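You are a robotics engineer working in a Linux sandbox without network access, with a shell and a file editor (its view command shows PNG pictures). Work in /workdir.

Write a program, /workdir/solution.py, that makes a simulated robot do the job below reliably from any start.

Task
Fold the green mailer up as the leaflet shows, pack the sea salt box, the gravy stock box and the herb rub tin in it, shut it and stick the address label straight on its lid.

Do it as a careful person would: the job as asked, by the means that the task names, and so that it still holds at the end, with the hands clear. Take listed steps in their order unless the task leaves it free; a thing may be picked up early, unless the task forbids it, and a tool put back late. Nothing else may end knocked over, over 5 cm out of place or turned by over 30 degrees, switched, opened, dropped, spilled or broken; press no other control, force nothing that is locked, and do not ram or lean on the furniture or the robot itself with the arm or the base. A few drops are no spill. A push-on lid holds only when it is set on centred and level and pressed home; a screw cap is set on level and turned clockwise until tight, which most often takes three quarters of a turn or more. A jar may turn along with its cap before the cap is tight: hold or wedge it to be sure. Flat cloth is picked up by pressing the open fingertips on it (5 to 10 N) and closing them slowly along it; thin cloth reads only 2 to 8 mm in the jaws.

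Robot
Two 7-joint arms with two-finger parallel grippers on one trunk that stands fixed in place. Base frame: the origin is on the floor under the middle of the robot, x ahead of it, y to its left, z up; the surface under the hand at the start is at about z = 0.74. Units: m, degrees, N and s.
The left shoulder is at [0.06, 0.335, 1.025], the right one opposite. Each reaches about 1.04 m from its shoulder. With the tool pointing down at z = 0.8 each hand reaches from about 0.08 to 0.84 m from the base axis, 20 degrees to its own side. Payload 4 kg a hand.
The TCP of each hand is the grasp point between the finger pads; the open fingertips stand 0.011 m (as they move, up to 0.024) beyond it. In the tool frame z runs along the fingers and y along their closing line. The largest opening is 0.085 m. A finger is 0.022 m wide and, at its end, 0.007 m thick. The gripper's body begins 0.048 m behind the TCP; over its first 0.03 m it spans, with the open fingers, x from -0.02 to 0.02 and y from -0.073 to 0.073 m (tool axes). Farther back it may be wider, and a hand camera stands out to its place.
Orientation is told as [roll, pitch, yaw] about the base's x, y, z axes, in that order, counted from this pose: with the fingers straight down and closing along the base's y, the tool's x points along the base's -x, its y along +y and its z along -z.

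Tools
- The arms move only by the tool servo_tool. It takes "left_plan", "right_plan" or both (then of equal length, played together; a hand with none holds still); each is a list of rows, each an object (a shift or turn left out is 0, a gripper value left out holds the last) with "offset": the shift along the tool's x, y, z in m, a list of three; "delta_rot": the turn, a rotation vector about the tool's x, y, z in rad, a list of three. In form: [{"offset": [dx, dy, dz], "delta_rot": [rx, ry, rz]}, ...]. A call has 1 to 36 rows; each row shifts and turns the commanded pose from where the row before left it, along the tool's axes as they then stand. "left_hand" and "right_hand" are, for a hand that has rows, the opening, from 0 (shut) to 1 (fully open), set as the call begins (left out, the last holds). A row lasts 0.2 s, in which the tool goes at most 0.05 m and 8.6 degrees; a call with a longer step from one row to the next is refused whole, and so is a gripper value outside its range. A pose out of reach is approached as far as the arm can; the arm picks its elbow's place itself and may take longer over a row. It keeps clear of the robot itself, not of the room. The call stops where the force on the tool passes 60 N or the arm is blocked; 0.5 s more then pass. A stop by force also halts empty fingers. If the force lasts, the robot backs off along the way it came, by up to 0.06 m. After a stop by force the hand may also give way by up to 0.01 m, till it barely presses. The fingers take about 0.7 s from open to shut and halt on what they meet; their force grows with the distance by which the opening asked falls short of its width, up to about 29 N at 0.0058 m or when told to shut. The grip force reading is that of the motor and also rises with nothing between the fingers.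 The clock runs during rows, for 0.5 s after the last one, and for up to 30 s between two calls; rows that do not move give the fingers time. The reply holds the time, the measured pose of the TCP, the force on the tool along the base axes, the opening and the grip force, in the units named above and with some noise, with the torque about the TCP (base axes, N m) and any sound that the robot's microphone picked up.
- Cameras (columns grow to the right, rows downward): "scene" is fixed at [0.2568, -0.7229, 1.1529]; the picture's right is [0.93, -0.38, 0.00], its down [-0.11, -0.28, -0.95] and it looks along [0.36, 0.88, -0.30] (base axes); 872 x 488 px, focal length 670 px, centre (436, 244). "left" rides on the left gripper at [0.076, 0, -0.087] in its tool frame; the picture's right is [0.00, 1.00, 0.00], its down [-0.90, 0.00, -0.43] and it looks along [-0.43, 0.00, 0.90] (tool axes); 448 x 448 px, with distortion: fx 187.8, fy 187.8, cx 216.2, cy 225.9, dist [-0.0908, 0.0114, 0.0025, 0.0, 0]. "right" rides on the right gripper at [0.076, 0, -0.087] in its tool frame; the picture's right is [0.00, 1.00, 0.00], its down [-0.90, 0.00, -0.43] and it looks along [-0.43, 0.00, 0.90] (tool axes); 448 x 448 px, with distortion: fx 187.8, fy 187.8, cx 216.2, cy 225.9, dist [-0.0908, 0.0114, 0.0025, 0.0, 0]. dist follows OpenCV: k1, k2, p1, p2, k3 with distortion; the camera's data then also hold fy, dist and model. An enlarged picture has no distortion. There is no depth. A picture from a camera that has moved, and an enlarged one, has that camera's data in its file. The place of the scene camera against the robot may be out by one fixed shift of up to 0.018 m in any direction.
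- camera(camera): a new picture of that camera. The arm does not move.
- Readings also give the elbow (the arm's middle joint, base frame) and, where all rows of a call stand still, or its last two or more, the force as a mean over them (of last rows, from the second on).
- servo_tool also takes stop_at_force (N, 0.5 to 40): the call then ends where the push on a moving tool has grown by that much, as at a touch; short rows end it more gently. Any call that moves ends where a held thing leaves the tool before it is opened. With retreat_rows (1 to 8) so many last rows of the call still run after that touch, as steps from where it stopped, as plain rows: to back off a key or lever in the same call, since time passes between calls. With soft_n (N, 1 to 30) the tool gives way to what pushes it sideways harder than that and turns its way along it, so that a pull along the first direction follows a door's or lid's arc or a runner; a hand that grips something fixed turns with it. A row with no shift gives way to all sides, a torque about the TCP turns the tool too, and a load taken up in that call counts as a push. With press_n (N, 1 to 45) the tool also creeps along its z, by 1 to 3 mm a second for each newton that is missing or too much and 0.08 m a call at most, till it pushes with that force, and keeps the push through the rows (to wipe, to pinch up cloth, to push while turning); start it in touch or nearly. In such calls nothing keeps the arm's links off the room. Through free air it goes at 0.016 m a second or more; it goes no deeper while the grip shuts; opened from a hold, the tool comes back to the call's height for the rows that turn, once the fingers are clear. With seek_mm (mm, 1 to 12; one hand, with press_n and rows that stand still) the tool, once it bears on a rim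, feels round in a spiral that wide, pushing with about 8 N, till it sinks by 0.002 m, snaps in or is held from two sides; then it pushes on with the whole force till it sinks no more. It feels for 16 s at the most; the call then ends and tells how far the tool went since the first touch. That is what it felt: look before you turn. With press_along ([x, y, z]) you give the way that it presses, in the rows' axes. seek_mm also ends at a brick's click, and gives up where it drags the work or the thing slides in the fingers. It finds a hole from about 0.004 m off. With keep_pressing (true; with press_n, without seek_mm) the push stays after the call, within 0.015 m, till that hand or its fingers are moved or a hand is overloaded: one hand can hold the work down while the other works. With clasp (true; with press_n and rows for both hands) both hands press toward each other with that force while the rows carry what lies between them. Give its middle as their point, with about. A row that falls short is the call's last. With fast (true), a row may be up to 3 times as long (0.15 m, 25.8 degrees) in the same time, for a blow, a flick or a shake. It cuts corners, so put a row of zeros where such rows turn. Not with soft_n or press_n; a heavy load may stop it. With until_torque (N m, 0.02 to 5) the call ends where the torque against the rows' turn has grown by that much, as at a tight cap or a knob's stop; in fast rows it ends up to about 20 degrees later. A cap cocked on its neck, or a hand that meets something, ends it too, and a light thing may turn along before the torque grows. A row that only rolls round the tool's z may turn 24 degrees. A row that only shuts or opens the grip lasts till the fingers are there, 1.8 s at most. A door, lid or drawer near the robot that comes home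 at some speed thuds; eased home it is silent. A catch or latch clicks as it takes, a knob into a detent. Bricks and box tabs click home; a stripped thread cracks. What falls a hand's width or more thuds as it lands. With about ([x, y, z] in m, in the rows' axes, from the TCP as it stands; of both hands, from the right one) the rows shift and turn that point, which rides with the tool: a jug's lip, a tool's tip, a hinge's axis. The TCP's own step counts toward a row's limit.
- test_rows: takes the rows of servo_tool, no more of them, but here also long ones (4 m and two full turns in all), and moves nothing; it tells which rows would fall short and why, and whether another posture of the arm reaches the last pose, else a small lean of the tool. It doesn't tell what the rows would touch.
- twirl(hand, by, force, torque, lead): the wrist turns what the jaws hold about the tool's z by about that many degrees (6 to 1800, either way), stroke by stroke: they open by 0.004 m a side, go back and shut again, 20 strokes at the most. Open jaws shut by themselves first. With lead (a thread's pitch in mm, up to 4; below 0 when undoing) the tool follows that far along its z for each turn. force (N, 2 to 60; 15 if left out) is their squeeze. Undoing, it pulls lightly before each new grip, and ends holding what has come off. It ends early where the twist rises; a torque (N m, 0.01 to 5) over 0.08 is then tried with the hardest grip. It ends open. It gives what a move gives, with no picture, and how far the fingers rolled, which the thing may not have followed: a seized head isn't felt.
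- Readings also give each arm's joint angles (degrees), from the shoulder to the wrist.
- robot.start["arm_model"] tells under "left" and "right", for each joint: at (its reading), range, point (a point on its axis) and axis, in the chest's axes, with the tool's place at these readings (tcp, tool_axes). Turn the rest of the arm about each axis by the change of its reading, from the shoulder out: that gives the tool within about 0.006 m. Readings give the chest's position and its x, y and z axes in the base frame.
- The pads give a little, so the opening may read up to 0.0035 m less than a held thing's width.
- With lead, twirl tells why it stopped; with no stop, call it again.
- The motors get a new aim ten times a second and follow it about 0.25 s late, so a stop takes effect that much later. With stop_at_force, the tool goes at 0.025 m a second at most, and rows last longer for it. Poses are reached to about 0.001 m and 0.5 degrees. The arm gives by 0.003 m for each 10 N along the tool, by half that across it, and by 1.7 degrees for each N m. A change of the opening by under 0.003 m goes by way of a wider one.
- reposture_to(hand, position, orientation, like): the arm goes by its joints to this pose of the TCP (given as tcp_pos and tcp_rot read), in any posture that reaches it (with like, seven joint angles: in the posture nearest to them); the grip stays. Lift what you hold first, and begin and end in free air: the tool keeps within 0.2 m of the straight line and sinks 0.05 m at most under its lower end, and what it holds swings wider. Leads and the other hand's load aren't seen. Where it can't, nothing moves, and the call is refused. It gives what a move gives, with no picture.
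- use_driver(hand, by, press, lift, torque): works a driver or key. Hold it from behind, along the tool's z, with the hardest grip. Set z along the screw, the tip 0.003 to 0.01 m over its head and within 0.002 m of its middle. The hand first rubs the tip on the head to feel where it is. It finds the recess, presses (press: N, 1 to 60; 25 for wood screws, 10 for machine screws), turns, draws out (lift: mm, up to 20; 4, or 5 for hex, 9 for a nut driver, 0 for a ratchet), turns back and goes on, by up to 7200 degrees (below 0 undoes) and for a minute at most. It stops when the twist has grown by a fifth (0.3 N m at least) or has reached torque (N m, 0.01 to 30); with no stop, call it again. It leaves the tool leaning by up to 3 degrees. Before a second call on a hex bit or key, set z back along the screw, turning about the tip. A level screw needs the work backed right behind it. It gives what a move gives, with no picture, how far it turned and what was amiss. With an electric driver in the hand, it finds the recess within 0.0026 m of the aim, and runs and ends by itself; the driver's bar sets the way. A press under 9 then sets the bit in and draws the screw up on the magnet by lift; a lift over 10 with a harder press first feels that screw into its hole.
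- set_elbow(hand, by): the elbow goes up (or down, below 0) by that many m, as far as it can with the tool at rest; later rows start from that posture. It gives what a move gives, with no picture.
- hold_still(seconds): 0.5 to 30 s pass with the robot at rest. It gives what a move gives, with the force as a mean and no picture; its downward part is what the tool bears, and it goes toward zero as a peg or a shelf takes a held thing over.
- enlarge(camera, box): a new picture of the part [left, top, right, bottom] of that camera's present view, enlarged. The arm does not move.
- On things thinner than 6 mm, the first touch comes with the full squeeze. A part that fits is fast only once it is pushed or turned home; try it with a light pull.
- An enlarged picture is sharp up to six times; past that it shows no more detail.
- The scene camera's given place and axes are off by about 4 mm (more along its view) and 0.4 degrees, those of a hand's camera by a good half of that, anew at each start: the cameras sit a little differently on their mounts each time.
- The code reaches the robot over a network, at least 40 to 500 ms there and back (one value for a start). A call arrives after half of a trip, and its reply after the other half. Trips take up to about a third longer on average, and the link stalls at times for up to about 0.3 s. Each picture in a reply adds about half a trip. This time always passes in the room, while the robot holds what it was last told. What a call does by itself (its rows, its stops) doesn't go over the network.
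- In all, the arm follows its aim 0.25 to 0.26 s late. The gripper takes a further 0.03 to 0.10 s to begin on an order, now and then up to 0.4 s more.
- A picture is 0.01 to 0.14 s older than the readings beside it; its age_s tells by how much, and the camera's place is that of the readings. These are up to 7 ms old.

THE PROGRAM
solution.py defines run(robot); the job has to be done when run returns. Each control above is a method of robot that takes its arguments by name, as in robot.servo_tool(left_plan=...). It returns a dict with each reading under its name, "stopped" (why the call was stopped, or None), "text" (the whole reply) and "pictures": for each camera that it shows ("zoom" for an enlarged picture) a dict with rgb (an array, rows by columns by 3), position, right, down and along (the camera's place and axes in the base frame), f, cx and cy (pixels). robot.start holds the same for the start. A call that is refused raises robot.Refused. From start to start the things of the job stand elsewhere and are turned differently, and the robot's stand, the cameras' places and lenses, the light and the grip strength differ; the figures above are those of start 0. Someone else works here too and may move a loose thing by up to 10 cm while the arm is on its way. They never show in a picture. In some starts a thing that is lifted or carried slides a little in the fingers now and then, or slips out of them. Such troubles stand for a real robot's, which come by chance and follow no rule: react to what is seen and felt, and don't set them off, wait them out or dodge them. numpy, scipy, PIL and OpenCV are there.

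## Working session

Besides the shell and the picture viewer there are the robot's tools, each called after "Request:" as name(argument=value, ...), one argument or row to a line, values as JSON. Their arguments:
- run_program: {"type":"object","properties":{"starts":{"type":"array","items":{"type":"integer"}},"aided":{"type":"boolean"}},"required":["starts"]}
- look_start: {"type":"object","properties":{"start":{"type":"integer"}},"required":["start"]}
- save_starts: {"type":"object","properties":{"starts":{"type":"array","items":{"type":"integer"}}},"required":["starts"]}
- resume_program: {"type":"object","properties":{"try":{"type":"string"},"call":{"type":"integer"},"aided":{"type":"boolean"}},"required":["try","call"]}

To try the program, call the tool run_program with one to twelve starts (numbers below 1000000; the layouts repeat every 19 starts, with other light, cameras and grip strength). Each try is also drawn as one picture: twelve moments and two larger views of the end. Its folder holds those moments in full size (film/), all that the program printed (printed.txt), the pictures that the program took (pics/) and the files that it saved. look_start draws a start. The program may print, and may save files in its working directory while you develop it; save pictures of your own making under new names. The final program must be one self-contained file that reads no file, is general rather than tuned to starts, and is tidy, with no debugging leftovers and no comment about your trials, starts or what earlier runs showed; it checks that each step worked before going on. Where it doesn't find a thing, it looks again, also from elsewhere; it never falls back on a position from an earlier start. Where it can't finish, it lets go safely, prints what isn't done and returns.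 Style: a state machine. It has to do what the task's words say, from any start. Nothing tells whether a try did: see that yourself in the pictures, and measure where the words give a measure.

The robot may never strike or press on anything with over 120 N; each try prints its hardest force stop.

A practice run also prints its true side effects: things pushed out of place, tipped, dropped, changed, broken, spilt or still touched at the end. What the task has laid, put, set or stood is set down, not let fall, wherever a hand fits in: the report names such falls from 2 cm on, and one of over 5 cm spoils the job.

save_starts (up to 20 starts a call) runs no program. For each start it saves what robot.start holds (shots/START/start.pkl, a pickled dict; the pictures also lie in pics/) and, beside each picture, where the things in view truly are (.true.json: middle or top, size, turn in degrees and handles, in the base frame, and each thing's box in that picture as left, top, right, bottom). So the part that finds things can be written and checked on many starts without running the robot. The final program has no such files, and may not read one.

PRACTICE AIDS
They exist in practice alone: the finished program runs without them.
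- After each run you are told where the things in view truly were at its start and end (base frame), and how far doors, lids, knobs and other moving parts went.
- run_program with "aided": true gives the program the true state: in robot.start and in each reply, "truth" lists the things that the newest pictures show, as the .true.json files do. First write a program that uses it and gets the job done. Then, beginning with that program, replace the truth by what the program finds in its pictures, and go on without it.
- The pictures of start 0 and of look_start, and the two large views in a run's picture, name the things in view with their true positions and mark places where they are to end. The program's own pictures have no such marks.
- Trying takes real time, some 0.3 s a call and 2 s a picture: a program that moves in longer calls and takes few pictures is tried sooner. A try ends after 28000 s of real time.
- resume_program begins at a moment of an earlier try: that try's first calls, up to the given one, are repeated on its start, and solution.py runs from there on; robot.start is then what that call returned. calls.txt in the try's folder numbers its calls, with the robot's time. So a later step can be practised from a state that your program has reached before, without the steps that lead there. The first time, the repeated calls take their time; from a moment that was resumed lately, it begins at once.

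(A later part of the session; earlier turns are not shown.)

```bash
cd /workdir; sed -n '/== lock the right/,$p' runs/076_start213/log.txt | cut -c1-250 | head -90
```

```text
== lock the right side #205 t424 real746
   up #208 r[84,-5,77] F[1,0,0] o55
   0.056 #209 r[78,-3,66] F[1,-1,0] o55
   0.05 #210 r[81,-4,54] F[-1,0,2] o46
   0.044 #211 r[85,-4,44] F[0,-1,2] o36
   0.028 #212 r[89,-4,28] F[-1,0,2] o26
   squeezed #213 r[91,-4,29] F[-3,-1,3] o19
   rock0 #214 r[91,-4,29] F[0,-1,4] o19
   rock-9 #215 r[95,-2,29] F[8,-2,9] o14
   rock10 #216 r[94,-4,28] F[-5,-1,-1] o15
   >> 217 heard: click, click
   rock-10 #217 r[97,-2,27] F[7,0,3] o15
   done #219 r[91,-4,98] F[-1,0,-1] o30
  loc #223 s0.63 n1 e[1,0],0.1 moved[0,1]
== pack the sea salt box #223 t461 real818
  saw sea s #230 ('[456,404,740]', 121, 'box', '[-352,20]') ('e', '[-1,-1]', np.float64(0.7)) False
  saw sea s #234 ('[456,404,740]', 120, 'box', '[-352,19]') ('e', '[-1,-1]', np.float64(0.3)) False
   gripped #237 l[-351,20,8] F[0,0,0] o46
  loc #242 s0.62 n1 e[0,-1],-0.1 moved[0,-1]
   down #245 l[-14,6,11] F[0,-1,-1] o46
   pushed #250 l[6,5,19] F[0,0,1] o0
  loc #256 s0.60 n1 e[0,0],0.0 moved[-1,0]
   area 34 #256
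== pack the herb rub tin #257 t532 real886
  saw herb  #262 ('[677,420,740]', 0, 'box', '[-360,241]') ('e', '[0,0]', np.float64(-4.0)) False
  saw herb  #266 ('[677,420,740]', 0, 'box', '[-360,240]') ('e', '[0,0]', np.float64(-4.0)) False
   gripped #269 l[-359,240,9] F[1,0,0] o52
  loc #274 s0.62 n1 e[0,0],0.1 moved[0,0]
   down #277 l[18,21,24] F[0,0,0] o52
   pushed #281 l[-20,22,23] F[0,0,0] o0
  loc #287 s0.59 n8 e[0,0],-0.0 moved[0,0]
   area 29 #287
== pack the gravy stock box #288 t583 real945
  saw gravy #293 ('[584,316,740]', 18, 'box', '[-259,144]') ('e', '[0,-1]', np.float64(-0.5)) False
  saw gravy #297 ('[584,316,740]', 18, 'box', '[-259,144]') ('e', '[0,-1]', np.float64(-0.2)) False
   gripped #300 l[-263,159,9] F[-1,0,1] o40
  loc #305 s0.61 n1 e[0,0],-0.1 moved[0,0]
   down #308 l[3,-10,30] F[-1,0,1] o40
  loc #315 s0.62 n1 e[0,0],-0.0 moved[0,0]
   area 42 #315
== fold the lid's flaps #316 t625 real992
   rim held #320 l[-279,-31,133] F[0,0,1] o85 r[86,-31,75] F[-1,-1,17] o0
  loc #323 s0.60 n1 e[1,-2],0.0 moved[0,0] T-6/0
   tuck taken #328 l[-61,75,223] F[1,1,0] o3 r[84,-31,75] F[0,-1,18] o0
   rolled #329 l[-61,35,175] F[1,-2,0] o3 r[84,-31,75] F[0,-2,18] o0
   borne #335 l[-61,39,208] F[-2,1,7] o3 r[200,29,310] F[-1,-1,0] o0
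   wing pushed #337 l[-61,39,208] F[0,2,6] o3 r[39,43,137] F[-1,-2,0] o0
   wing folded #338 l[-61,39,208] F[-1,0,8] o3 r[210,16,139] F[0,0,0] o0
   tuck taken #341 l[-61,39,208] F[-1,0,8] o3 r[65,37,209] F[0,1,2] o3
   swapped #344 l[-181,38,204] F[0,1,0] o22 r[64,37,208] F[2,0,11] o3
   wing pushed #346 l[-39,41,137] F[-1,-1,0] o0 r[64,37,209] F[1,1,10] o3
   wing folded #347 l[-207,18,136] F[0,0,0] o0 r[64,37,209] F[3,0,9] o3
  loc #350 s0.47 n1 e[3,-1],0.1 moved[-1,-4] L-6/-3 T58/61 lw89/92 rw94/92 BAD
TROUBLE the mailer is not to be seen as it should be
   at #351 l[-207,18,136] F[0,0,0] o0 [-42,62,-14,99,-49,82,65] r[64,37,209] F[3,0,9] o3 [-4,58,-3,106,-85,89,40] box[-1,-4,1] y-0 t0 B=88 F=90 L=-3 T=61 lbe~90 lfe~90 rbe=90 rfe~90 lo=90 lt=80 li~99 ro=90 rt=84 ri=95 lw=92 rw=92
  loc #365 s0.50 n8 e[0,0],0.4 moved[-1,-4] L-3/-3 T55/60 lw91/92 rw94/92
== fold the lid's flaps #365 t742 real1179
   rim held #368 l[-279,-16,151] F[1,0,0] o15 r[87,-30,77] F[1,-1,12] o0
  loc #371 s0.54 n8 e[0,1],0.2 moved[0,0]
   tuck taken #376 l[-61,46,208] F[1,-1,0] o3 r[88,-30,76] F[1,-1,12] o0
   rolled #377 l[-59,28,173] F[1,-6,2] o5 r[88,-28,77] F[-1,1,11] o0
   borne #383 l[-61,37,206] F[-3,-1,11] o4 r[199,31,310] F[0,1,0] o0
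   wing pushed #385 l[-61,37,206] F[-2,-1,12] o4 r[39,41,136] F[0,-1,0] o0
   wing folded #386 l[-60,36,206] F[-2,-1,12] o4 r[210,18,137] F[0,1,-1] o0
   tuck taken #389 l[-61,37,207] F[-2,0,14] o3 r[63,35,206] F[-2,0,1] o3
   swapped #394 l[-181,37,201] F[0,0,1] o22 r[65,37,204] F[2,0,8] o3
   wing pushed #396 l[-41,43,134] F[0,0,0] o0 r[65,38,204] F[3,0,8] o3
   wing folded #397 l[-211,16,138] F[1,0,0] o0 r[64,38,204] F[3,-1,9] o3
  loc #400 s0.19 n1 e[-19,1],1.2 moved[1,19] L15/14 T53/46 lw105/92! rw93/93 rt81/88 ri98/91 BAD
TROUBLE the mailer is not to be seen as it should be
   at #401 l[-211,16,138] F[1,0,0] o0 [-46,62,-18,100,-47,80,63] r[64,38,204] F[3,-1,9] o3 [-4,59,-4,106,-84,89,40] box[1,19,1] y-1 t0 B~86 F~90 L=14 T=46 lbe=90 lfe~90 rbe=90 rfe~90 lo=90 lt=80 li=99 ro=90 rt=88 ri=91 lw=92 rw=93
  loc #415 s0.55 n8 e[0,0],0.5 moved[1,19] L7/8 T64/60 lw90/91 rw96/93 rt81/88 ri98/91
== fold the lid's flaps #415 t863 real1367
   rim held #418 l[-279,-49,148] F[1,1,0] o14 r[88,-29,77] F[-1,-2,13] o0
  loc #421 s0.58 n8 e[0,1],0.4 moved[0,0] rt81/88 ri98/91
   tuck taken #426 l[-62,29,202] F[0,0,1] o3 r[89,-29,77] F[0,-1,14] o0
   rolled #427 l[-60,28,174] F[2,-6,2] o5 r[89,-27,77] F[-1,2,12] o0
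   borne #433 l[-63,37,206] F[0,0,9] o4 r[200,30,310] F[0,1,0] o0
   wing pushed #435 l[-63,37,206] F[0,0,10] o4 r[38,42,135] F[0,0,0] o0
   wing folded #436 l[-62,37,206] F[-1,0,9] o4 r[209,14,137] F[0,0,0] o0
   tuck taken #439 l[-64,38,207] F[-3,0,11] o3 r[62,35,209] F[0,0,-7] o3
   swapped #444 l[-182,37,203] F[1,0,0] o22 r[64,35,205] F[4,0,9] o3
   wing pushed #446 l[-40,42,137] F[0,-1,-1] o0 r[64,35,205] F[3,-1,8] o3
   wing folded #447 l[-210,17,135] F[0,-1,0] o0 r[64,35,205] F[3,-1,7] o3
  loc #450 s0.25 n1 e[-20,-1],1.4 moved[-1,20] L22/15 T47/46 lw100/92 rw93/94 rt81/88 ri98/91 BAD
TROUBLE the mailer is not to be seen as it should be
   at #451 l[-210,17,135] F[0,-1,0] o0 [-44,65,-21,93,-45,81,58] r[64,35,205] F[3,-1,7] o3 [-5,59,-5,106,-86,88,40] box[-1,20,1] y-1 t0 B~86 F~90 L=15 T=46 lbe=90 lfe~90 rbe=90 rfe~90 lo=90 lt=80 li=99 ro=90 rt=88 ri=91 lw=92 rw=94
  loc #465 s0.59 n8 e[0,1],0.2 moved[0,19] L9/? T60/60 lw89/91 rw99/94 rt81/88 ri98/91
== fold the lid's flaps #465 t982 real1548
   rim held #469 l[-275,-49,152] F[0,0,0] o15 r[88,-29,76] F[2,-3,16] o0
```

View /workdir/runs/076_start213/film.png

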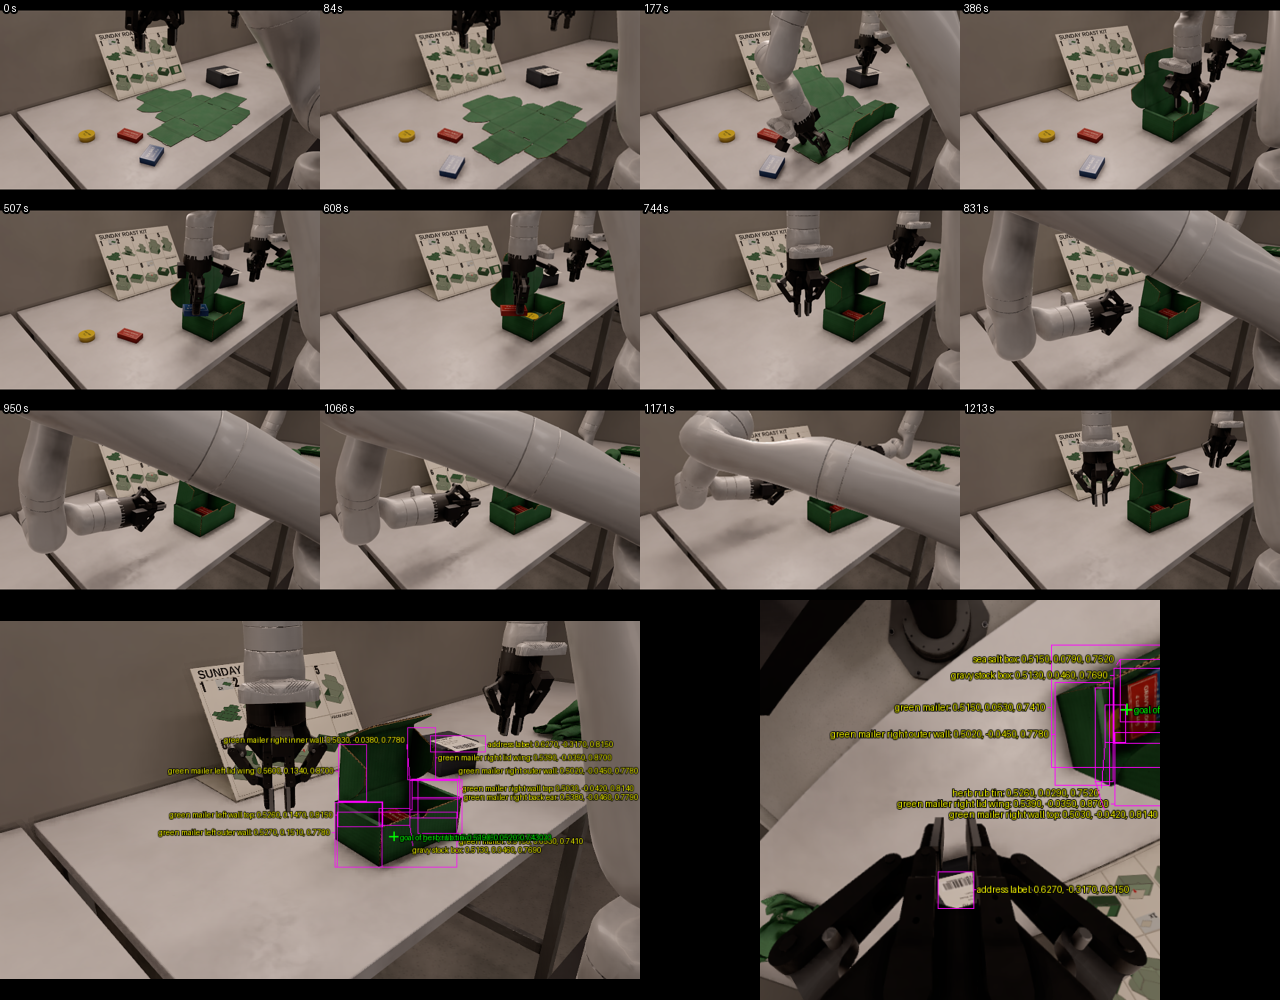

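```bash
cd /workdir && ls && wc -l src/* && cat src/a_head* src/j_shut*
```

```text
__pycache__
bak
build.py
dev.py
dry.py
ed.py
exp.py
exp_hold.py
exp_label.py
exp_peel.py
geo0.py
ik.py
jstat.py
jumps.py
last.sh
lay.py
lib.py
m0.png
m1.png
mont.py
ortho.py
pics
runs
shots
solution.py
src
start0
tgoods.py
tloc.py
tr.py
tshots.py
vlib.py
    59 src/a_head.py
   241 src/b_arms.py
    35 src/c_box.py
   330 src/d_sight.py
    56 src/e_things.py
    60 src/e_v_table.py
   145 src/f_watch.py
   245 src/g_move.py
   364 src/h_fold.py
    70 src/i_pack.py
   182 src/j_shut.py
   208 src/k_label.py
   149 src/l_job.py
  2144 total
"""Fold the green mailer, pack the three goods in it, shut it and label it.

Lengths are in m and angles in degrees. The mailer's own frame has its origin on the table
under the middle of its floor, u to its right, v toward its lid and w up.
"""
from collections import Counter, namedtuple
from contextlib import suppress
from functools import partial
from itertools import islice, product, takewhile

import cv2
import numpy as np
from scipy.sparse import csr_matrix
from scipy.sparse.csgraph import dijkstra
from scipy.spatial.transform import Rotation

HANDS = ("left", "right")
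OTHER = {"left": "right", "right": "left"}
SIDE = {"left": -1, "right": 1}


class Trouble(Exception):
    """A step did not work."""


class OutOfReach(Trouble):
    """An arm could not follow its rows."""


def vec(*values):
    return np.array(values, float)


def cos(angle):
    return np.cos(np.radians(angle))


def sin(angle):
    return np.sin(np.radians(angle))


def turn(axis, angle):
    """The rotation matrix for a turn about a unit axis."""
    return Rotation.from_rotvec(np.radians(angle) * np.asarray(axis, float)).as_matrix()


def turn_z(angle):
    return np.array([[cos(angle), -sin(angle), 0], [sin(angle), cos(angle), 0], [0, 0, 1]])


def wrap(angle, period=360):
    return (angle + period / 2) % period - period / 2


def sweep(first, last, step):
    """Even steps from first to last, both included."""
    return np.linspace(first, last, max(1, int(np.ceil(abs(last - first) / step))) + 1)




# ---------------------------------------------------------------------------- shutting

LID_HINGE = vec(0, 0.062, WALL + HINGE_W)
RIM = 0.0765


def ray(angle):
    """A direction across the mailer: 0 is toward the back, 90 up and 180 toward the front."""
    return vec(0, cos(angle), sin(angle))


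def on_lid(lid, along, above=0.0):
    """A point of the lid, where that points along the ray `lid`."""
    return LID_HINGE + along * ray(lid) + above * ray(lid - 90)


def on_tuck(lid, tuck, along, above=0.0):
    """A point of the tuck flap, where that is folded by the angle `tuck`."""
    return on_lid(lid, LID) + along * ray(lid + tuck) + above * ray(lid + tuck - 90)


class Shutter(Packer):
    """Folds the lid's wings and tuck flap and shuts the lid."""

    def lid_angle(self):
        return self.folds["back"] + self.folds["lid"]

    def bear_down(self, hand, force, stiffness):
        """Lower a hand that is on the mailer till it presses with that force; tells how far it went."""
        total = 0
        for _ in range(4):
            missing = force - self.arms.force(hand)[2]
            if missing < 0.25 * force:
                return total
            aim = self.arms.aim(hand)
            drop = min(missing / stiffness, 0.006)
            self.arms.go(hand, *[aim._replace(point=aim.point - vec(0, 0, drop))] * 3)
            total += drop
        raise Trouble("the mailer could not be held down")

    def hold_rim(self, hand, camera, lean):
        """Hold the mailer down by the top of a side wall."""
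        arms, side = self.arms, SIDE[hand]
        up = pose_of(self.box.aim((0, 0, 0), camera, (side * lean, 0)))[1][2]
        tip = fingertips(0, *-np.sign(up[:2].round(2)) * (PAD_HALF_WIDTH, PAD_THICKNESS))

        def at(out, up):
            return self.box.aim((side * (0.0938 + out), -0.03, RIM + up), camera, (side * lean, 0), tip)

        arms.go(hand, at(0.12, 0.04), at(0, 0.008), grip=0.0)
        arms.settle(hand)
        arms.go(hand, at(0, 0.003), *[at(0, -0.003)] * 3, step=0.005)
        self.bear_down(hand, 16, 2200)
        self.note("rim held")

    def leave_rim(self, hand):
        self.arms.shift(hand, vec(0, 0, 0.02), step=0.012)
        self.arms.shift(hand, self.box.axes @ vec(SIDE[hand] * 0.12, 0, 0.03))

    def tuck_hold(self, hand, lid, tuck, out=0.0, sag=0.0):
        """The aim of a level hand that holds the end of the tuck flap."""
        side = SIDE[hand]
        point = on_tuck(lid, tuck, 0.032) + vec(side * (0.062 + out), 0, 0) - sag * ray(lid)
        return self.box.aim(point, 90 - side * (180 - lid - tuck), (side * 90, 0))

    def take_tuck(self, hand, lid, tuck, opening):
        arms = self.arms
        arms.go(hand, self.tuck_hold(hand, lid, tuck, 0.11), self.tuck_hold(hand, lid, tuck, 0.04), grip=opening)
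        arms.settle(hand)
        arms.go(hand, self.tuck_hold(hand, lid, tuck), step=0.02)
        arms.stay(hand, 3, grip=0.0)
        self.note("tuck taken")
        if not 0.001 < arms.opening(hand) < 0.008:
            raise Trouble("the tuck flap is not in the hand")

    def leave_tuck(self, hand):
        self.arms.stay(hand, 2, grip=0.022)
        self.arms.shift(hand, self.box.axes @ vec(SIDE[hand] * 0.12, 0, 0))

    def fold_wing(self, hand, lid):
        """Push a wing round till it nearly lies on the lid."""
        arms, box, side = self.arms, self.box, SIDE[hand]
        outward, inward = vec(side, 0, 0), ray(lid + 90)

        def at(a, radius=0.05):
            normal = sin(a) * outward - cos(a) * inward
            point = on_lid(lid, 0.062) + WING_HINGE * outward + radius * (cos(a) * outward + sin(a) * inward)
            point += (HINGE_W + PAD_HALF_WIDTH * abs(cos(a))) * normal
            return box.aim(point, TO_BACK, (side * 80, np.interp(a, [0, 90, 170], [10, 0, -16])))

        arms.go(hand, at(-15, 0.14), at(-30, 0.06), grip=0.0)
        arms.settle(hand)
        arms.go(hand, *[at(a) for a in sweep(-25, 172, 12)], step=0.012)
        self.note("wing pushed")
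        arms.go(hand, *[at(a) for a in sweep(172, 70, 15)], at(70)._replace(point=at(70).point + box.axes @ outward * 0.1), step=0.02)
        self.note("wing folded")

    def fold_flaps(self):
        arms = self.arms
        self.hold_rim("right", TO_FRONT, 25)
        if self.locate() > 0.01:
            raise Trouble("the mailer has moved")
        self.change_posture("left", LEVEL)
        self.take_tuck("left", self.lid_angle(), self.folds["tuck"], 0.075)
        creasing = [self.tuck_hold("left", 90, f, sag=0.002) for f in sweep(self.folds["tuck"], 115, 8)]
        self.expect({"tuck": (55, 5), "lid": (90 - self.folds["back"], 4), "left wing": (87, 6), "right wing": (87, 6)})
        arms.go("left", *creasing)
        self.note("rolled")
        arms.go("left", *[self.tuck_hold("left", 90, f) for f in sweep(115, 55, 8)])
        self.bear_down("left", 9, 1500)
        self.leave_rim("right")
        self.change_posture("right", LEVEL)
        self.note("borne")
        self.fold_wing("right", 90)
        self.take_tuck("right", 90, 55, 0.022)
        self.bear_down("right", 9, 1500)
        self.leave_tuck("left")
        self.note("swapped")
        self.fold_wing("left", 90)
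        self.locate(held=True)
        for hand in HANDS:
            self.require(hand + " wing", 72)

    def astride(self, lid, tuck, clear=0.0):
        """The right hand with one fingertip on the lid and one on the tuck flap, and its opening."""
        back = on_lid(lid, LID - 0.048, HINGE_W + clear)
        front = on_tuck(lid, tuck, np.interp(tuck, [62, 110], [0.036, 0.025]), HINGE_W + clear)
        opening = np.linalg.norm(back - front)
        lean = np.degrees(np.arctan2(front[2] - back[2], back[1] - front[1]))
        return self.box.aim((back + front) / 2, TO_RIGHT, (0, lean), fingertips(opening)), opening

    def shut_lid(self):
        arms, box = self.arms, self.box
        if self.folds["lid"] > 85:
            return
        if self.failures:
            self.change_posture("left", LEVEL)
        self.hold_rim("left", 25, 82)
        start = 90
        if self.failures:
            self.locate()
            start = min(self.lid_angle(), 145)
            self.change_posture("right", LEVEL)
            self.take_tuck("right", start, self.folds["tuck"], 0.05)
        self.expect({"lid": (90, 3), "back": (90, 2), "tuck": (88, 2), "left wing": (90, 1), "right wing": (90, 1)})
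        arms.go("right", *[self.tuck_hold("right", a, np.interp(a, [90, 145], [55, 65])) for a in sweep(start, 145, 3)], step=0.012)
        self.note("lid 145")
        arms.go("right", *[self.tuck_hold("right", a, 62) for a in sweep(145, 120, 5)], step=0.02)
        self.leave_tuck("right")
        self.note("let go")
        self.change_posture("right", UPRIGHT)
        aim, opening = self.astride(138, 62, 0.004)

        def nearing(lid, along):
            return aim._replace(point=aim.point + box.axes @ (on_lid(lid, along) - on_lid(138, LID - 0.048)))

        arms.go("right", box.aim((0.15, 0, 0.28), TO_RIGHT), nearing(105, LID + 0.04), grip=opening)
        arms.settle("right")
        arms.go("right", *[nearing(a, np.interp(a, [108, 138], [LID - 0.012, LID - 0.048])) for a in sweep(108, 138, 4)], step=0.012)
        self.note("astride")
        for tuck in (78, 94, 110):
            aim, opening = self.astride(138, tuck)
            arms.go("right", aim, aim, grip=opening)
        self.note("tucked")
        arms.go("right", *[self.astride(a, 110)[0] for a in sweep(138, 165, 2)], step=0.005)
        self.note("lid 165")

        def pressing(lid, lean):
            tip = fingertips(0.075, y=-0.075 / 2)
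            return box.aim(on_lid(lid, LID - 0.048, HINGE_W), TO_RIGHT, (0, lean), tip)

        arms.go("right", pressing(165, -15), pressing(165, -5), grip=0.075, step=0.008)
        self.note("opened")
        arms.go("right", *[pressing(a, 0) for a in sweep(165, 184, 2.5)], *[pressing(184, 0)] * 2, step=0.005)
        self.note("lid 184", ["right"])
        arms.shift("right", vec(0, 0, 0.06), step=0.012)
        arms.shift("right", box.axes @ vec(0.2, 0, 0))
        self.leave_rim("left")
        self.locate()
        self.require("lid", 85)
```

```bash
cd /workdir && cat src/f_watch* src/i_pack*
```

```text
# ---------------------------------------------------------------------------- keeping track

TABLE_HEIGHT = 0.74
BASE, TABLE_MIDDLE = Frame(0, 0, 0, 0), Frame(0.55, 0, TABLE_HEIGHT, 0)
# Places of the fingertips from which the hands' cameras overlook the table, with the cameras' directions.
VANTAGES = [{"left": BASE.aim((*left, 1.03), camera), "right": BASE.aim((*right, 1.03), camera)}
            for left, right, camera in (((0.52, 0.34), (0.52, -0.04), 90), ((0.5, 0.27), (0.5, -0.15), 0),
                                        ((0.62, 0.4), (0.62, -0.35), 0), ((0.42, 0.2), (0.42, -0.3), 150))]
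FACING_THE_ROBOT = range(-138, -41, 6)
GOOD_MATCH = 0.5


def frame_of(state):
    return Frame(*state[:3], wrap(state[3]))


def state_of(frame, angles=()):
    return vec(*frame.origin, frame.yaw, *angles)


class Watcher:
    """Knows from pictures where the things are and how far each crease is folded."""

    def __init__(self, robot):
        self.robot, self.arms = robot, Arms(robot)
        self.mounts = {camera: np.zeros(6) for camera in CAMERAS}
        self.tints = {camera: tint_of(robot.start["pictures"][camera]) for camera in CAMERAS}
        self.failures = 0       # how often the present step has failed
        self.z = TABLE_HEIGHT
        self.table = self.box = self.label = None
        self.places = {}
        self.folds = dict.fromkeys(CREASES, 0.0)
        self.fold_spreads = dict.fromkeys(CREASES, 0.0)
        self.unfolded = {}      # the angles that creases had before the present step

    def view(self, camera, reply):
        return View(camera, reply["pictures"][camera], self.mounts[camera], self.tints[camera])

    def look(self, cameras=CAMERAS, at=None):
        """New views; an arm hides what is behind it if it is nearer than the frame `at`, by default the mailer."""
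        views = []
        for camera in cameras:
            views.append(self.view(camera, self.arms.listen(self.robot.camera(camera=camera))))
            for hand in set(HANDS) - {camera}:
                views[-1].mask(self.arms.balls(hand), (at or self.box or TABLE_MIDDLE).origin)
        return views

    def overlook(self, first=0):
        """Yields all views so far, from one more vantage each time."""
        views = []
        for vantage in VANTAGES[first:] + VANTAGES[:first]:
            self.arms.rise(HANDS, 1.03)
            self.arms.move({hand: [aim] for hand, aim in vantage.items()}, dict.fromkeys(HANDS, FULL_OPENING))
            views = views + self.look(HANDS if views else CAMERAS)
            yield views

    def find(self, shape, views, z, spread, yaws, where, plane=0.0, rim=None):
        """The frame of a rigid thing that lies at the height z, or None."""
        chart = self.table.chart
        overhead = [view for view in views if view.camera in HANDS]
        # From the side, the thing may be hidden behind another.
        for (x, y, yaw), used in product(shape.matches(overhead, z + plane, chart, yaws, where, rim), (views, overhead)):
            state, doubt, share = shape.fit(vec(x, y, z, yaw, *spread[4:] * 0), spread, used, reaches=(6, 4, 3, 2.5, 2, 2))
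            if share > GOOD_MATCH and max(doubt[:2]) < 0.003:
                return frame_of(state)
        return None

    def work_area(self):
        places = self.table.chart.places()
        return (self.table.inward(places) > 0) & (places[..., 0] < 1) & (np.abs(places[..., 1]) < 0.66)

    def find_good(self, good, views, where, z=None):
        round_one = good.length == good.width
        return self.find(good.shape, views, z or self.z, vec(0.01, 0.01, 0, 0 if round_one else 10),
                         [0] if round_one else range(0, 180, 10), where, 0.7 * good.height)

    def find_label(self, views, where):
        return self.find(LABEL, views, self.z + FEEDER_HEIGHT, vec(0.01, 0.01, 0.002, 6, 0, 0), FACING_THE_ROBOT, where, rim=DARK_RIM)

    def find_blank(self, views, calibrate=False):
        """The frame of the flat mailer, or None."""
        overhead = [view for view in views if view.camera in HANDS]
        flat = [0] * len(CREASES)
        for x, y, yaw in MAILER.matches(overhead, self.z + CARD, Chart(0.007), range(0, 360, 6)):
            state, _, share = MAILER.fit(vec(x, y, self.z, yaw, *flat), vec(0.02, 0.02, 0, 5, *flat), views, calibrate, (12, 9, 7, 5, 3.5, 2.5, 2, 2, 2))
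            if share > 0.7:
                return frame_of(state)
            if calibrate:
                for mount in self.mounts.values():
                    mount[:] = 0
        return None

    def near(self, frame, radius=0.14):
        return self.work_area() & (self.table.chart.distance_from(frame.origin) < radius)

    def feeder(self):
        """The outline of the feeder with the label that stands out over it."""
        return [self.label.to_base(FEEDER_TOP), self.label.to_base(LABEL.corners[0])]

    def expect(self, folds):
        """Note to what angle creases are about to be folded, and within how much."""
        for name, (angle, spread) in folds.items():
            self.unfolded.setdefault(name, self.folds[name])
            self.folds[name], self.fold_spreads[name] = angle, spread

    def locate(self, views=None, held=False):
        """Find the mailer again as it now stands; tells how far it was from where it had been."""
        views = views or self.look()
        free = vec(0.006, 0.006, 0, 2) * (0.02 if held else 1)
        spread = vec(*free, *self.fold_spreads.values())
        rough = vec(*free, *[self.fold_spreads[name] * (name in self.unfolded) for name in CREASES])
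        expected = state_of(self.box, self.folds.values())
        shifts = [(0, 0)] if held else [(0, 0), (0, 0)] + [(0.07 * cos(a), 0.07 * sin(a)) for a in range(0, 360, 60)]
        results = []
        for shift in shifts:
            state = expected.copy()
            state[:2] += shift
            if results:
                state = MAILER.fit_roughly(state, vec(0.03, 0.03, 0, 8, *[0] * len(CREASES)), views)
            for name, before in self.unfolded.items():
                low, high = sorted((before, self.folds[name]))
                state = MAILER.scan(state, 4 + CREASES.index(name), sweep(low - 10, high + 10, 8), views)
            results.append(MAILER.fit(MAILER.fit_roughly(state, rough, views), spread, views))
            if results[-1][2] > 0.6:
                break
        state, doubt, share = max(results, key=lambda result: result[2])
        state, doubt, share = self.checked(state, doubt, share, len(results))
        if share < GOOD_MATCH:
            raise Trouble("the mailer is not to be seen as it should be")
        self.box, self.unfolded = frame_of(state), {}
        for name, angle, spread in zip(CREASES, state[4:], doubt[4:]):
            self.folds[name], self.fold_spreads[name] = angle, spread and min(np.hypot(spread, 4), 12)
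        return np.linalg.norm(state[:2] - expected[:2]) + 0.003 * abs(wrap(state[3] - expected[3]))

    def fix(self, folds):
        """Note creases that are held at a known angle."""
        for name, angle in folds.items():
            self.folds[name], self.fold_spreads[name] = angle, 0
            self.unfolded.pop(name, None)

    def require(self, name, least, most=180):
        if not least <= self.folds[name] <= most:
            raise Trouble(f"the crease of the {name} stands at {self.folds[name]:.0f} degrees")


# ---------------------------------------------------------------------------- packing

class Packer(Folder):
    """Sets the goods side by side on the mailer's floor."""

    def over_box(self, point, lean=(0, 0), tip=None, turned=0):
        """An aim of the left hand with its camera to the front, the wrist turned the long way round."""
        aim = self.box.aim(point, TO_FRONT, lean, tip)
        return aim._replace(yaw=aim.yaw - 360 + turned)

    def beside_box(self, lean=0, tip=None):
        return self.over_box((-0.28, -0.03, 0.12), (0, -lean), tip, 90)

    def put_in(self, good, lean):
        arms, tip = self.arms, fingertips(good.width)
        u, v = good.place

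        def at(w, v=v):
            return self.over_box((u, v - good.hold_at, w + CARD), (0, -lean), tip)

        arms.go("left", self.beside_box(lean, tip), blend(self.beside_box(lean, tip), at(0.115, -0.02), 0.5))
        self.locate()
        arms.go("left", at(0.115, -0.02), at(0.083, 0))
        arms.settle("left")
        arms.go("left", at(0.05), step=0.02)
        self.set_down(good, at)
        if good.push_to is not None:
            side = np.sign(good.push_to)

            def behind(u, w, clear=0.0):
                return self.over_box((u - side * (good.width / 2 + PAD_THICKNESS + clear), v, w), (side * -4, -lean))

            arms.go("left", *[behind(u, 0.04, 0.008)] * 3, grip=0.0, step=0.015)
            if not arms.go("left", behind(u, 0.016, 0.006), step=0.005, stop_at_force=5):
                arms.go("left", behind(good.push_to, 0.016), step=0.005, stop_at_force=5)
            self.note("pushed", ["left"])
            arms.shift("left", self.box.axes @ vec(-side * 0.006, 0, 0.014))
        arms.go("left", at(0.068, 0), at(0.115, -0.02))

    def is_inside(self, good):
        """Look into the mailer from above for a good."""
        self.arms.go("left", *[self.over_box((0, -0.02, 0.12))] * 2, grip=FULL_OPENING)
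        views = self.look()
        self.locate(views)
        chart = self.table.chart
        floor = chart.paint([MAILER.outlines(state_of(self.box, self.folds.values()))[0]])
        shown = floor * (chart.votes(views[:1], good.shape.colour, self.z + CARD + good.height) > 0)
        area = cv2.morphologyEx(shown, cv2.MORPH_OPEN, np.ones((3, 3))).sum() * chart.cell ** 2
        self.note(f"area {area * 1e4:.0f}", [])
        self.arms.go("left", self.beside_box())
        return area > 0.6 * good.width * good.height

    def pack(self, good):
        for hand in HANDS:
            if abs(self.box.to_local(self.arms.tip(hand))[0]) < 0.2:
                self.withdraw(hand)
        self.arms.go("left", self.beside_box())
        if self.failures and self.is_inside(good):
            return
        grasp = self.pick(good, self.packing_leans(good))
        if not grasp:
            self.park(good, self.box.to_base(FINGER_ROOM))
            grasp = self.pick(good, self.packing_leans(good))
        if not grasp:
            raise Trouble(f"the {good.name} cannot be taken so that it goes in")
        self.put_in(good, grasp.lean)
        if not self.is_inside(good):
            raise Trouble(f"the {good.name} is not in the mailer")
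```

```bash
cd /workdir && cut -c1-220 runs/076_start213/log.txt | head -150
```

```text
== find the things #0 t0 real0
  loc #18 s0.87 n1 e[0,0],0.4 moved[0,0]
== slide the blank to the table's edge #18 t38 real41
  plan z0.7398 at [520,13] -87.6 goal [437,55] 12
  saw sea s #22 ('[457,333,740]', 114, 'box', '[-323,-50]') ('e', '[-1,-1]', np.float64(0.3)) False
  saw sea s #26 ('[457,333,740]', 114, 'box', '[-322,-49]') ('e', '[-1,-1]', np.float64(0.5)) False
   gripped #29 l[-323,-47,9] F[0,-1,2] o46
   down #32 l[-394,-47,9] F[0,0,0] o46
  loc #39 s0.87 n1 e[0,-1],0.6 moved[0,0]
   clasped #41 l[-160,91,0] F[-3,0,0] o0 r[161,92,1] F[3,-1,1] o0
   slid #42 l[-160,91,0] F[-4,-1,1] o0 r[161,93,0] F[5,0,0] o0
  plan z0.7398 at [438,55] -90.0 goal [437,55] 1
== crease the back wall #48 t84 real113
  loc #55 s0.91 n1 e[0,0],0.1 moved[0,0]
   pushed 0.0040 #58 l[-37,-27,6] F[-1,-3,20] o42 r[115,244,1] F[1,6,0] o24
   handed #59 l[-37,-27,6] F[-1,-2,21] o42 r[117,239,13] F[2,5,0] o24
   raised #60 l[-37,-27,6] F[-2,-2,20] o42 r[108,50,158] F[-1,1,0] o24
  loc #64 s0.80 n1 e[0,0],-0.3 moved[0,-1] B35/36 L1/0 T1/0 rw-11/1!
== crease the front wall #64 t115 real162
  loc #71 s0.82 n1 e[0,0],-0.3 moved[0,1]
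   raised #75 l[-38,7,6] F[-1,-1,18] o39 r[50,-86,57] F[-1,-3,-1] o0
  loc #79 s0.76 n1 e[0,0],0.5 moved[1,1] F36/35
== stand the front wall up #79 t142 real207
  loc #87 s0.75 n1 e[0,0],0.6 moved[0,0]
   asked 155 reached 148 #89 r[53,-15,36] F[4,-6,14] o0
   asked 161 reached 153 #90 r[53,-12,32] F[2,-6,17] o0
   asked 164 reached 156 #91 r[53,-10,29] F[4,-6,20] o0
  loc #97 s0.81 n1 e[0,2],-0.1 moved[0,6] F87/? lfe-20/-20 rfe-21/?
== stand the back wall up #97 t176 real261
   asked 161 reached 147 #101 r[19,17,38] F[4,6,22] o0
   asked 167 reached 152 #102 r[19,14,33] F[5,5,25] o0
   asked 173 reached 159 #103 r[19,11,26] F[5,2,25] o0
   asked 176 reached 163 #104 r[19,9,22] F[4,2,25] o0
  loc #110 s0.72 n1 e[0,1],-0.3 moved[2,0] B94/? lbe-39/-38 rbe-39/-38
== fold the right ears in #110 t215 real319
   pushed #113 r[51,40,15] F[0,-1,1] o0
   pushed #117 r[55,-39,14] F[0,1,1] o0
  loc #122 s0.82 n1 e[0,1],-0.2 moved[1,0] F79/? B82/? rfe90/90 rbe89/88
== fold the left ears in #122 t243 real364
  loc #129 s0.81 n1 e[0,0],-0.4 moved[1,0]
   holding #132 l[-240,-18,122] F[0,-1,0] o81 r[52,-58,45] F[4,-2,14] o3
  loc #135 s0.74 n1 e[0,0],-0.4 moved[0,0]
   pushed #138 l[-51,43,17] F[-2,0,1] o0
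   pushed #142 l[-56,-39,16] F[-1,1,1] o0
  loc #147 s0.78 n1 e[-1,0],0.3 moved[1,3] B75/76 lfe85/89 lbe84/84
== raise the left side #147 t297 real456
   back #149 l[-115,58,148] F[0,0,0] o0
  loc #153 s0.75 n1 e[0,0],-0.5 moved[0,0] B91/92
   pushed 0.0040 #156 l[-263,-11,0] F[-4,0,6] o25 r[51,-59,44] F[2,0,9] o3
   pushed 0.0049 #157 l[-263,-11,0] F[-4,0,3] o25 r[51,-59,44] F[2,1,8] o3
   pushed 0.0057 #158 l[-263,-11,0] F[-6,0,4] o25 r[51,-59,44] F[3,0,9] o3
   handed #159 l[-257,-14,10] F[-3,-1,1] o25 r[52,-59,44] F[5,-1,9] o3
   raised #160 l[-89,-14,130] F[-1,-1,2] o25
   creased #161 l[-66,-13,58] F[6,1,10] o25
   released #162 l[-229,-13,126] F[-1,0,0] o28
  loc #165 s0.67 n1 e[-1,1],-0.2 moved[-1,0] lo50/? lt49/52 li23/23
== lock the left side #165 t338 real562
   up #168 l[-82,-4,76] F[0,1,0] o55
   0.056 #169 l[-77,-3,65] F[-1,0,1] o55
   0.05 #170 l[-81,-2,54] F[0,-1,2] o45
   0.044 #171 l[-84,-3,43] F[2,-1,1] o35
   0.028 #172 l[-89,-4,28] F[2,0,3] o26
   squeezed #173 l[-92,-4,29] F[2,-1,7] o18
   rock0 #174 l[-92,-4,29] F[1,-1,6] o18
   >> 175 heard: click, click
   rock-9 #175 l[-95,-3,29] F[-4,-2,6] o14
   done #177 l[-94,-4,99] F[0,0,0] o30
  loc #181 s0.59 n8 e[0,0],-0.4 moved[2,1]
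== raise the right side #181 t366 real640
  loc #188 s0.68 n1 e[0,0],-0.1 moved[0,-1]
   holding #191 l[-50,-58,47] F[-3,-2,20] o3 r[241,-21,110] F[0,1,0] o33
  loc #194 s0.73 n1 e[0,0],-0.0 moved[0,1]
   pushed 0.0040 #197 l[-50,-59,47] F[-3,-1,18] o3 r[264,-14,0] F[3,0,1] o25
   pushed 0.0058 #198 l[-50,-59,47] F[-2,-2,17] o3 r[264,-14,1] F[6,-1,2] o25
   handed #199 l[-50,-58,46] F[-4,-1,18] o3 r[259,-17,10] F[3,0,0] o25
   raised #200 r[89,-16,133] F[1,0,-1] o25
   creased #201 r[68,-15,59] F[-5,1,8] o25
   released #202 r[231,-14,127] F[0,-1,0] o28
  loc #205 s0.68 n1 e[0,-1],0.1 moved[0,1] ro53/? rt51/52 ri21/23
== lock the right side #205 t424 real746
   up #208 r[84,-5,77] F[1,0,0] o55
   0.056 #209 r[78,-3,66] F[1,-1,0] o55
   0.05 #210 r[81,-4,54] F[-1,0,2] o46
   0.044 #211 r[85,-4,44] F[0,-1,2] o36
   0.028 #212 r[89,-4,28] F[-1,0,2] o26
   squeezed #213 r[91,-4,29] F[-3,-1,3] o19
   rock0 #214 r[91,-4,29] F[0,-1,4] o19
   rock-9 #215 r[95,-2,29] F[8,-2,9] o14
   rock10 #216 r[94,-4,28] F[-5,-1,-1] o15
   >> 217 heard: click, click
   rock-10 #217 r[97,-2,27] F[7,0,3] o15
   done #219 r[91,-4,98] F[-1,0,-1] o30
  loc #223 s0.63 n1 e[1,0],0.1 moved[0,1]
== pack the sea salt box #223 t461 real818
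  saw sea s #230 ('[456,404,740]', 121, 'box', '[-352,20]') ('e', '[-1,-1]', np.float64(0.7)) False
  saw sea s #234 ('[456,404,740]', 120, 'box', '[-352,19]') ('e', '[-1,-1]', np.float64(0.3)) False
   gripped #237 l[-351,20,8] F[0,0,0] o46
  loc #242 s0.62 n1 e[0,-1],-0.1 moved[0,-1]
   down #245 l[-14,6,11] F[0,-1,-1] o46
   pushed #250 l[6,5,19] F[0,0,1] o0
  loc #256 s0.60 n1 e[0,0],0.0 moved[-1,0]
   area 34 #256
== pack the herb rub tin #257 t532 real886
  saw herb  #262 ('[677,420,740]', 0, 'box', '[-360,241]') ('e', '[0,0]', np.float64(-4.0)) False
  saw herb  #266 ('[677,420,740]', 0, 'box', '[-360,240]') ('e', '[0,0]', np.float64(-4.0)) False
   gripped #269 l[-359,240,9] F[1,0,0] o52
  loc #274 s0.62 n1 e[0,0],0.1 moved[0,0]
   down #277 l[18,21,24] F[0,0,0] o52
   pushed #281 l[-20,22,23] F[0,0,0] o0
  loc #287 s0.59 n8 e[0,0],-0.0 moved[0,0]
   area 29 #287
== pack the gravy stock box #288 t583 real945
  saw gravy #293 ('[584,316,740]', 18, 'box', '[-259,144]') ('e', '[0,-1]', np.float64(-0.5)) False
  saw gravy #297 ('[584,316,740]', 18, 'box', '[-259,144]') ('e', '[0,-1]', np.float64(-0.2)) False
   gripped #300 l[-263,159,9] F[-1,0,1] o40
  loc #305 s0.61 n1 e[0,0],-0.1 moved[0,0]
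   down #308 l[3,-10,30] F[-1,0,1] o40
  loc #315 s0.62 n1 e[0,0],-0.0 moved[0,0]
   area 42 #315
== fold the lid's flaps #316 t625 real992
   rim held #320 l[-279,-31,133] F[0,0,1] o85 r[86,-31,75] F[-1,-1,17] o0
  loc #323 s0.60 n1 e[1,-2],0.0 moved[0,0] T-6/0
   tuck taken #328 l[-61,75,223] F[1,1,0] o3 r[84,-31,75] F[0,-1,18] o0
   rolled #329 l[-61,35,175] F[1,-2,0] o3 r[84,-31,75] F[0,-2,18] o0
   borne #335 l[-61,39,208] F[-2,1,7] o3 r[200,29,310] F[-1,-1,0] o0
   wing pushed #337 l[-61,39,208] F[0,2,6] o3 r[39,43,137] F[-1,-2,0] o0
   wing folded #338 l[-61,39,208] F[-1,0,8] o3 r[210,16,139] F[0,0,0] o0
   tuck taken #341 l[-61,39,208] F[-1,0,8] o3 r[65,37,209] F[0,1,2] o3
   swapped #344 l[-181,38,204] F[0,1,0] o22 r[64,37,208] F[2,0,11] o3
   wing pushed #346 l[-39,41,137] F[-1,-1,0] o0 r[64,37,209] F[1,1,10] o3
   wing folded #347 l[-207,18,136] F[0,0,0] o0 r[64,37,209] F[3,0,9] o3
  loc #350 s0.47 n1 e[3,-1],0.1 moved[-1,-4] L-6/-3 T58/61 lw89/92 rw94/92 BAD
TROUBLE the mailer is not to be seen as it should be
   at #351 l[-207,18,136] F[0,0,0] o0 [-42,62,-14,99,-49,82,65] r[64,37,209] F[3,0,9] o3 [-4,58,-3,106,-85,89,40] box[-1,-4,1] y-0 t0 B=88 F=90 L=-3 T=61 lbe~90 lfe~90 rbe=90 rfe~90 lo=90 lt=80 li~99 ro=90 rt=84 ri=95 lw
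  loc #365 s0.50 n8 e[0,0],0.4 moved[-1,-4] L-3/-3 T55/60 lw91/92 rw94/92
== fold the lid's flaps #365 t742 real1179
   rim held #368 l[-279,-16,151] F[1,0,0] o15 r[87,-30,77] F[1,-1,12] o0
  loc #371 s0.54 n8 e[0,1],0.2 moved[0,0]
   tuck taken #376 l[-61,46,208] F[1,-1,0] o3 r[88,-30,76] F[1,-1,12] o0
   rolled #377 l[-59,28,173] F[1,-6,2] o5 r[88,-28,77] F[-1,1,11] o0
   borne #383 l[-61,37,206] F[-3,-1,11] o4 r[199,31,310] F[0,1,0] o0
   wing pushed #385 l[-61,37,206] F[-2,-1,12] o4 r[39,41,136] F[0,-1,0] o0
   wing folded #386 l[-60,36,206] F[-2,-1,12] o4 r[210,18,137] F[0,1,-1] o0
   tuck taken #389 l[-61,37,207] F[-2,0,14] o3 r[63,35,206] F[-2,0,1] o3
   swapped #394 l[-181,37,201] F[0,0,1] o22 r[65,37,204] F[2,0,8] o3
   wing pushed #396 l[-41,43,134] F[0,0,0] o0 r[65,38,204] F[3,0,8] o3
   wing folded #397 l[-211,16,138] F[1,0,0] o0 r[64,38,204] F[3,-1,9] o3
  loc #400 s0.19 n1 e[-19,1],1.2 moved[1,19] L15/14 T53/46 lw105/92! rw93/93 rt81/88 ri98/91 BAD
TROUBLE the mailer is not to be seen as it should be
   at #401 l[-211,16,138] F[1,0,0] o0 [-46,62,-18,100,-47,80,63] r[64,38,204] F[3,-1,9] o3 [-4,59,-4,106,-84,89,40] box[1,19,1] y-1 t0 B~86 F~90 L=14 T=46 lbe=90 lfe~90 rbe=90 rfe~90 lo=90 lt=80 li=99 ro=90 rt=88 ri=91 l
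```

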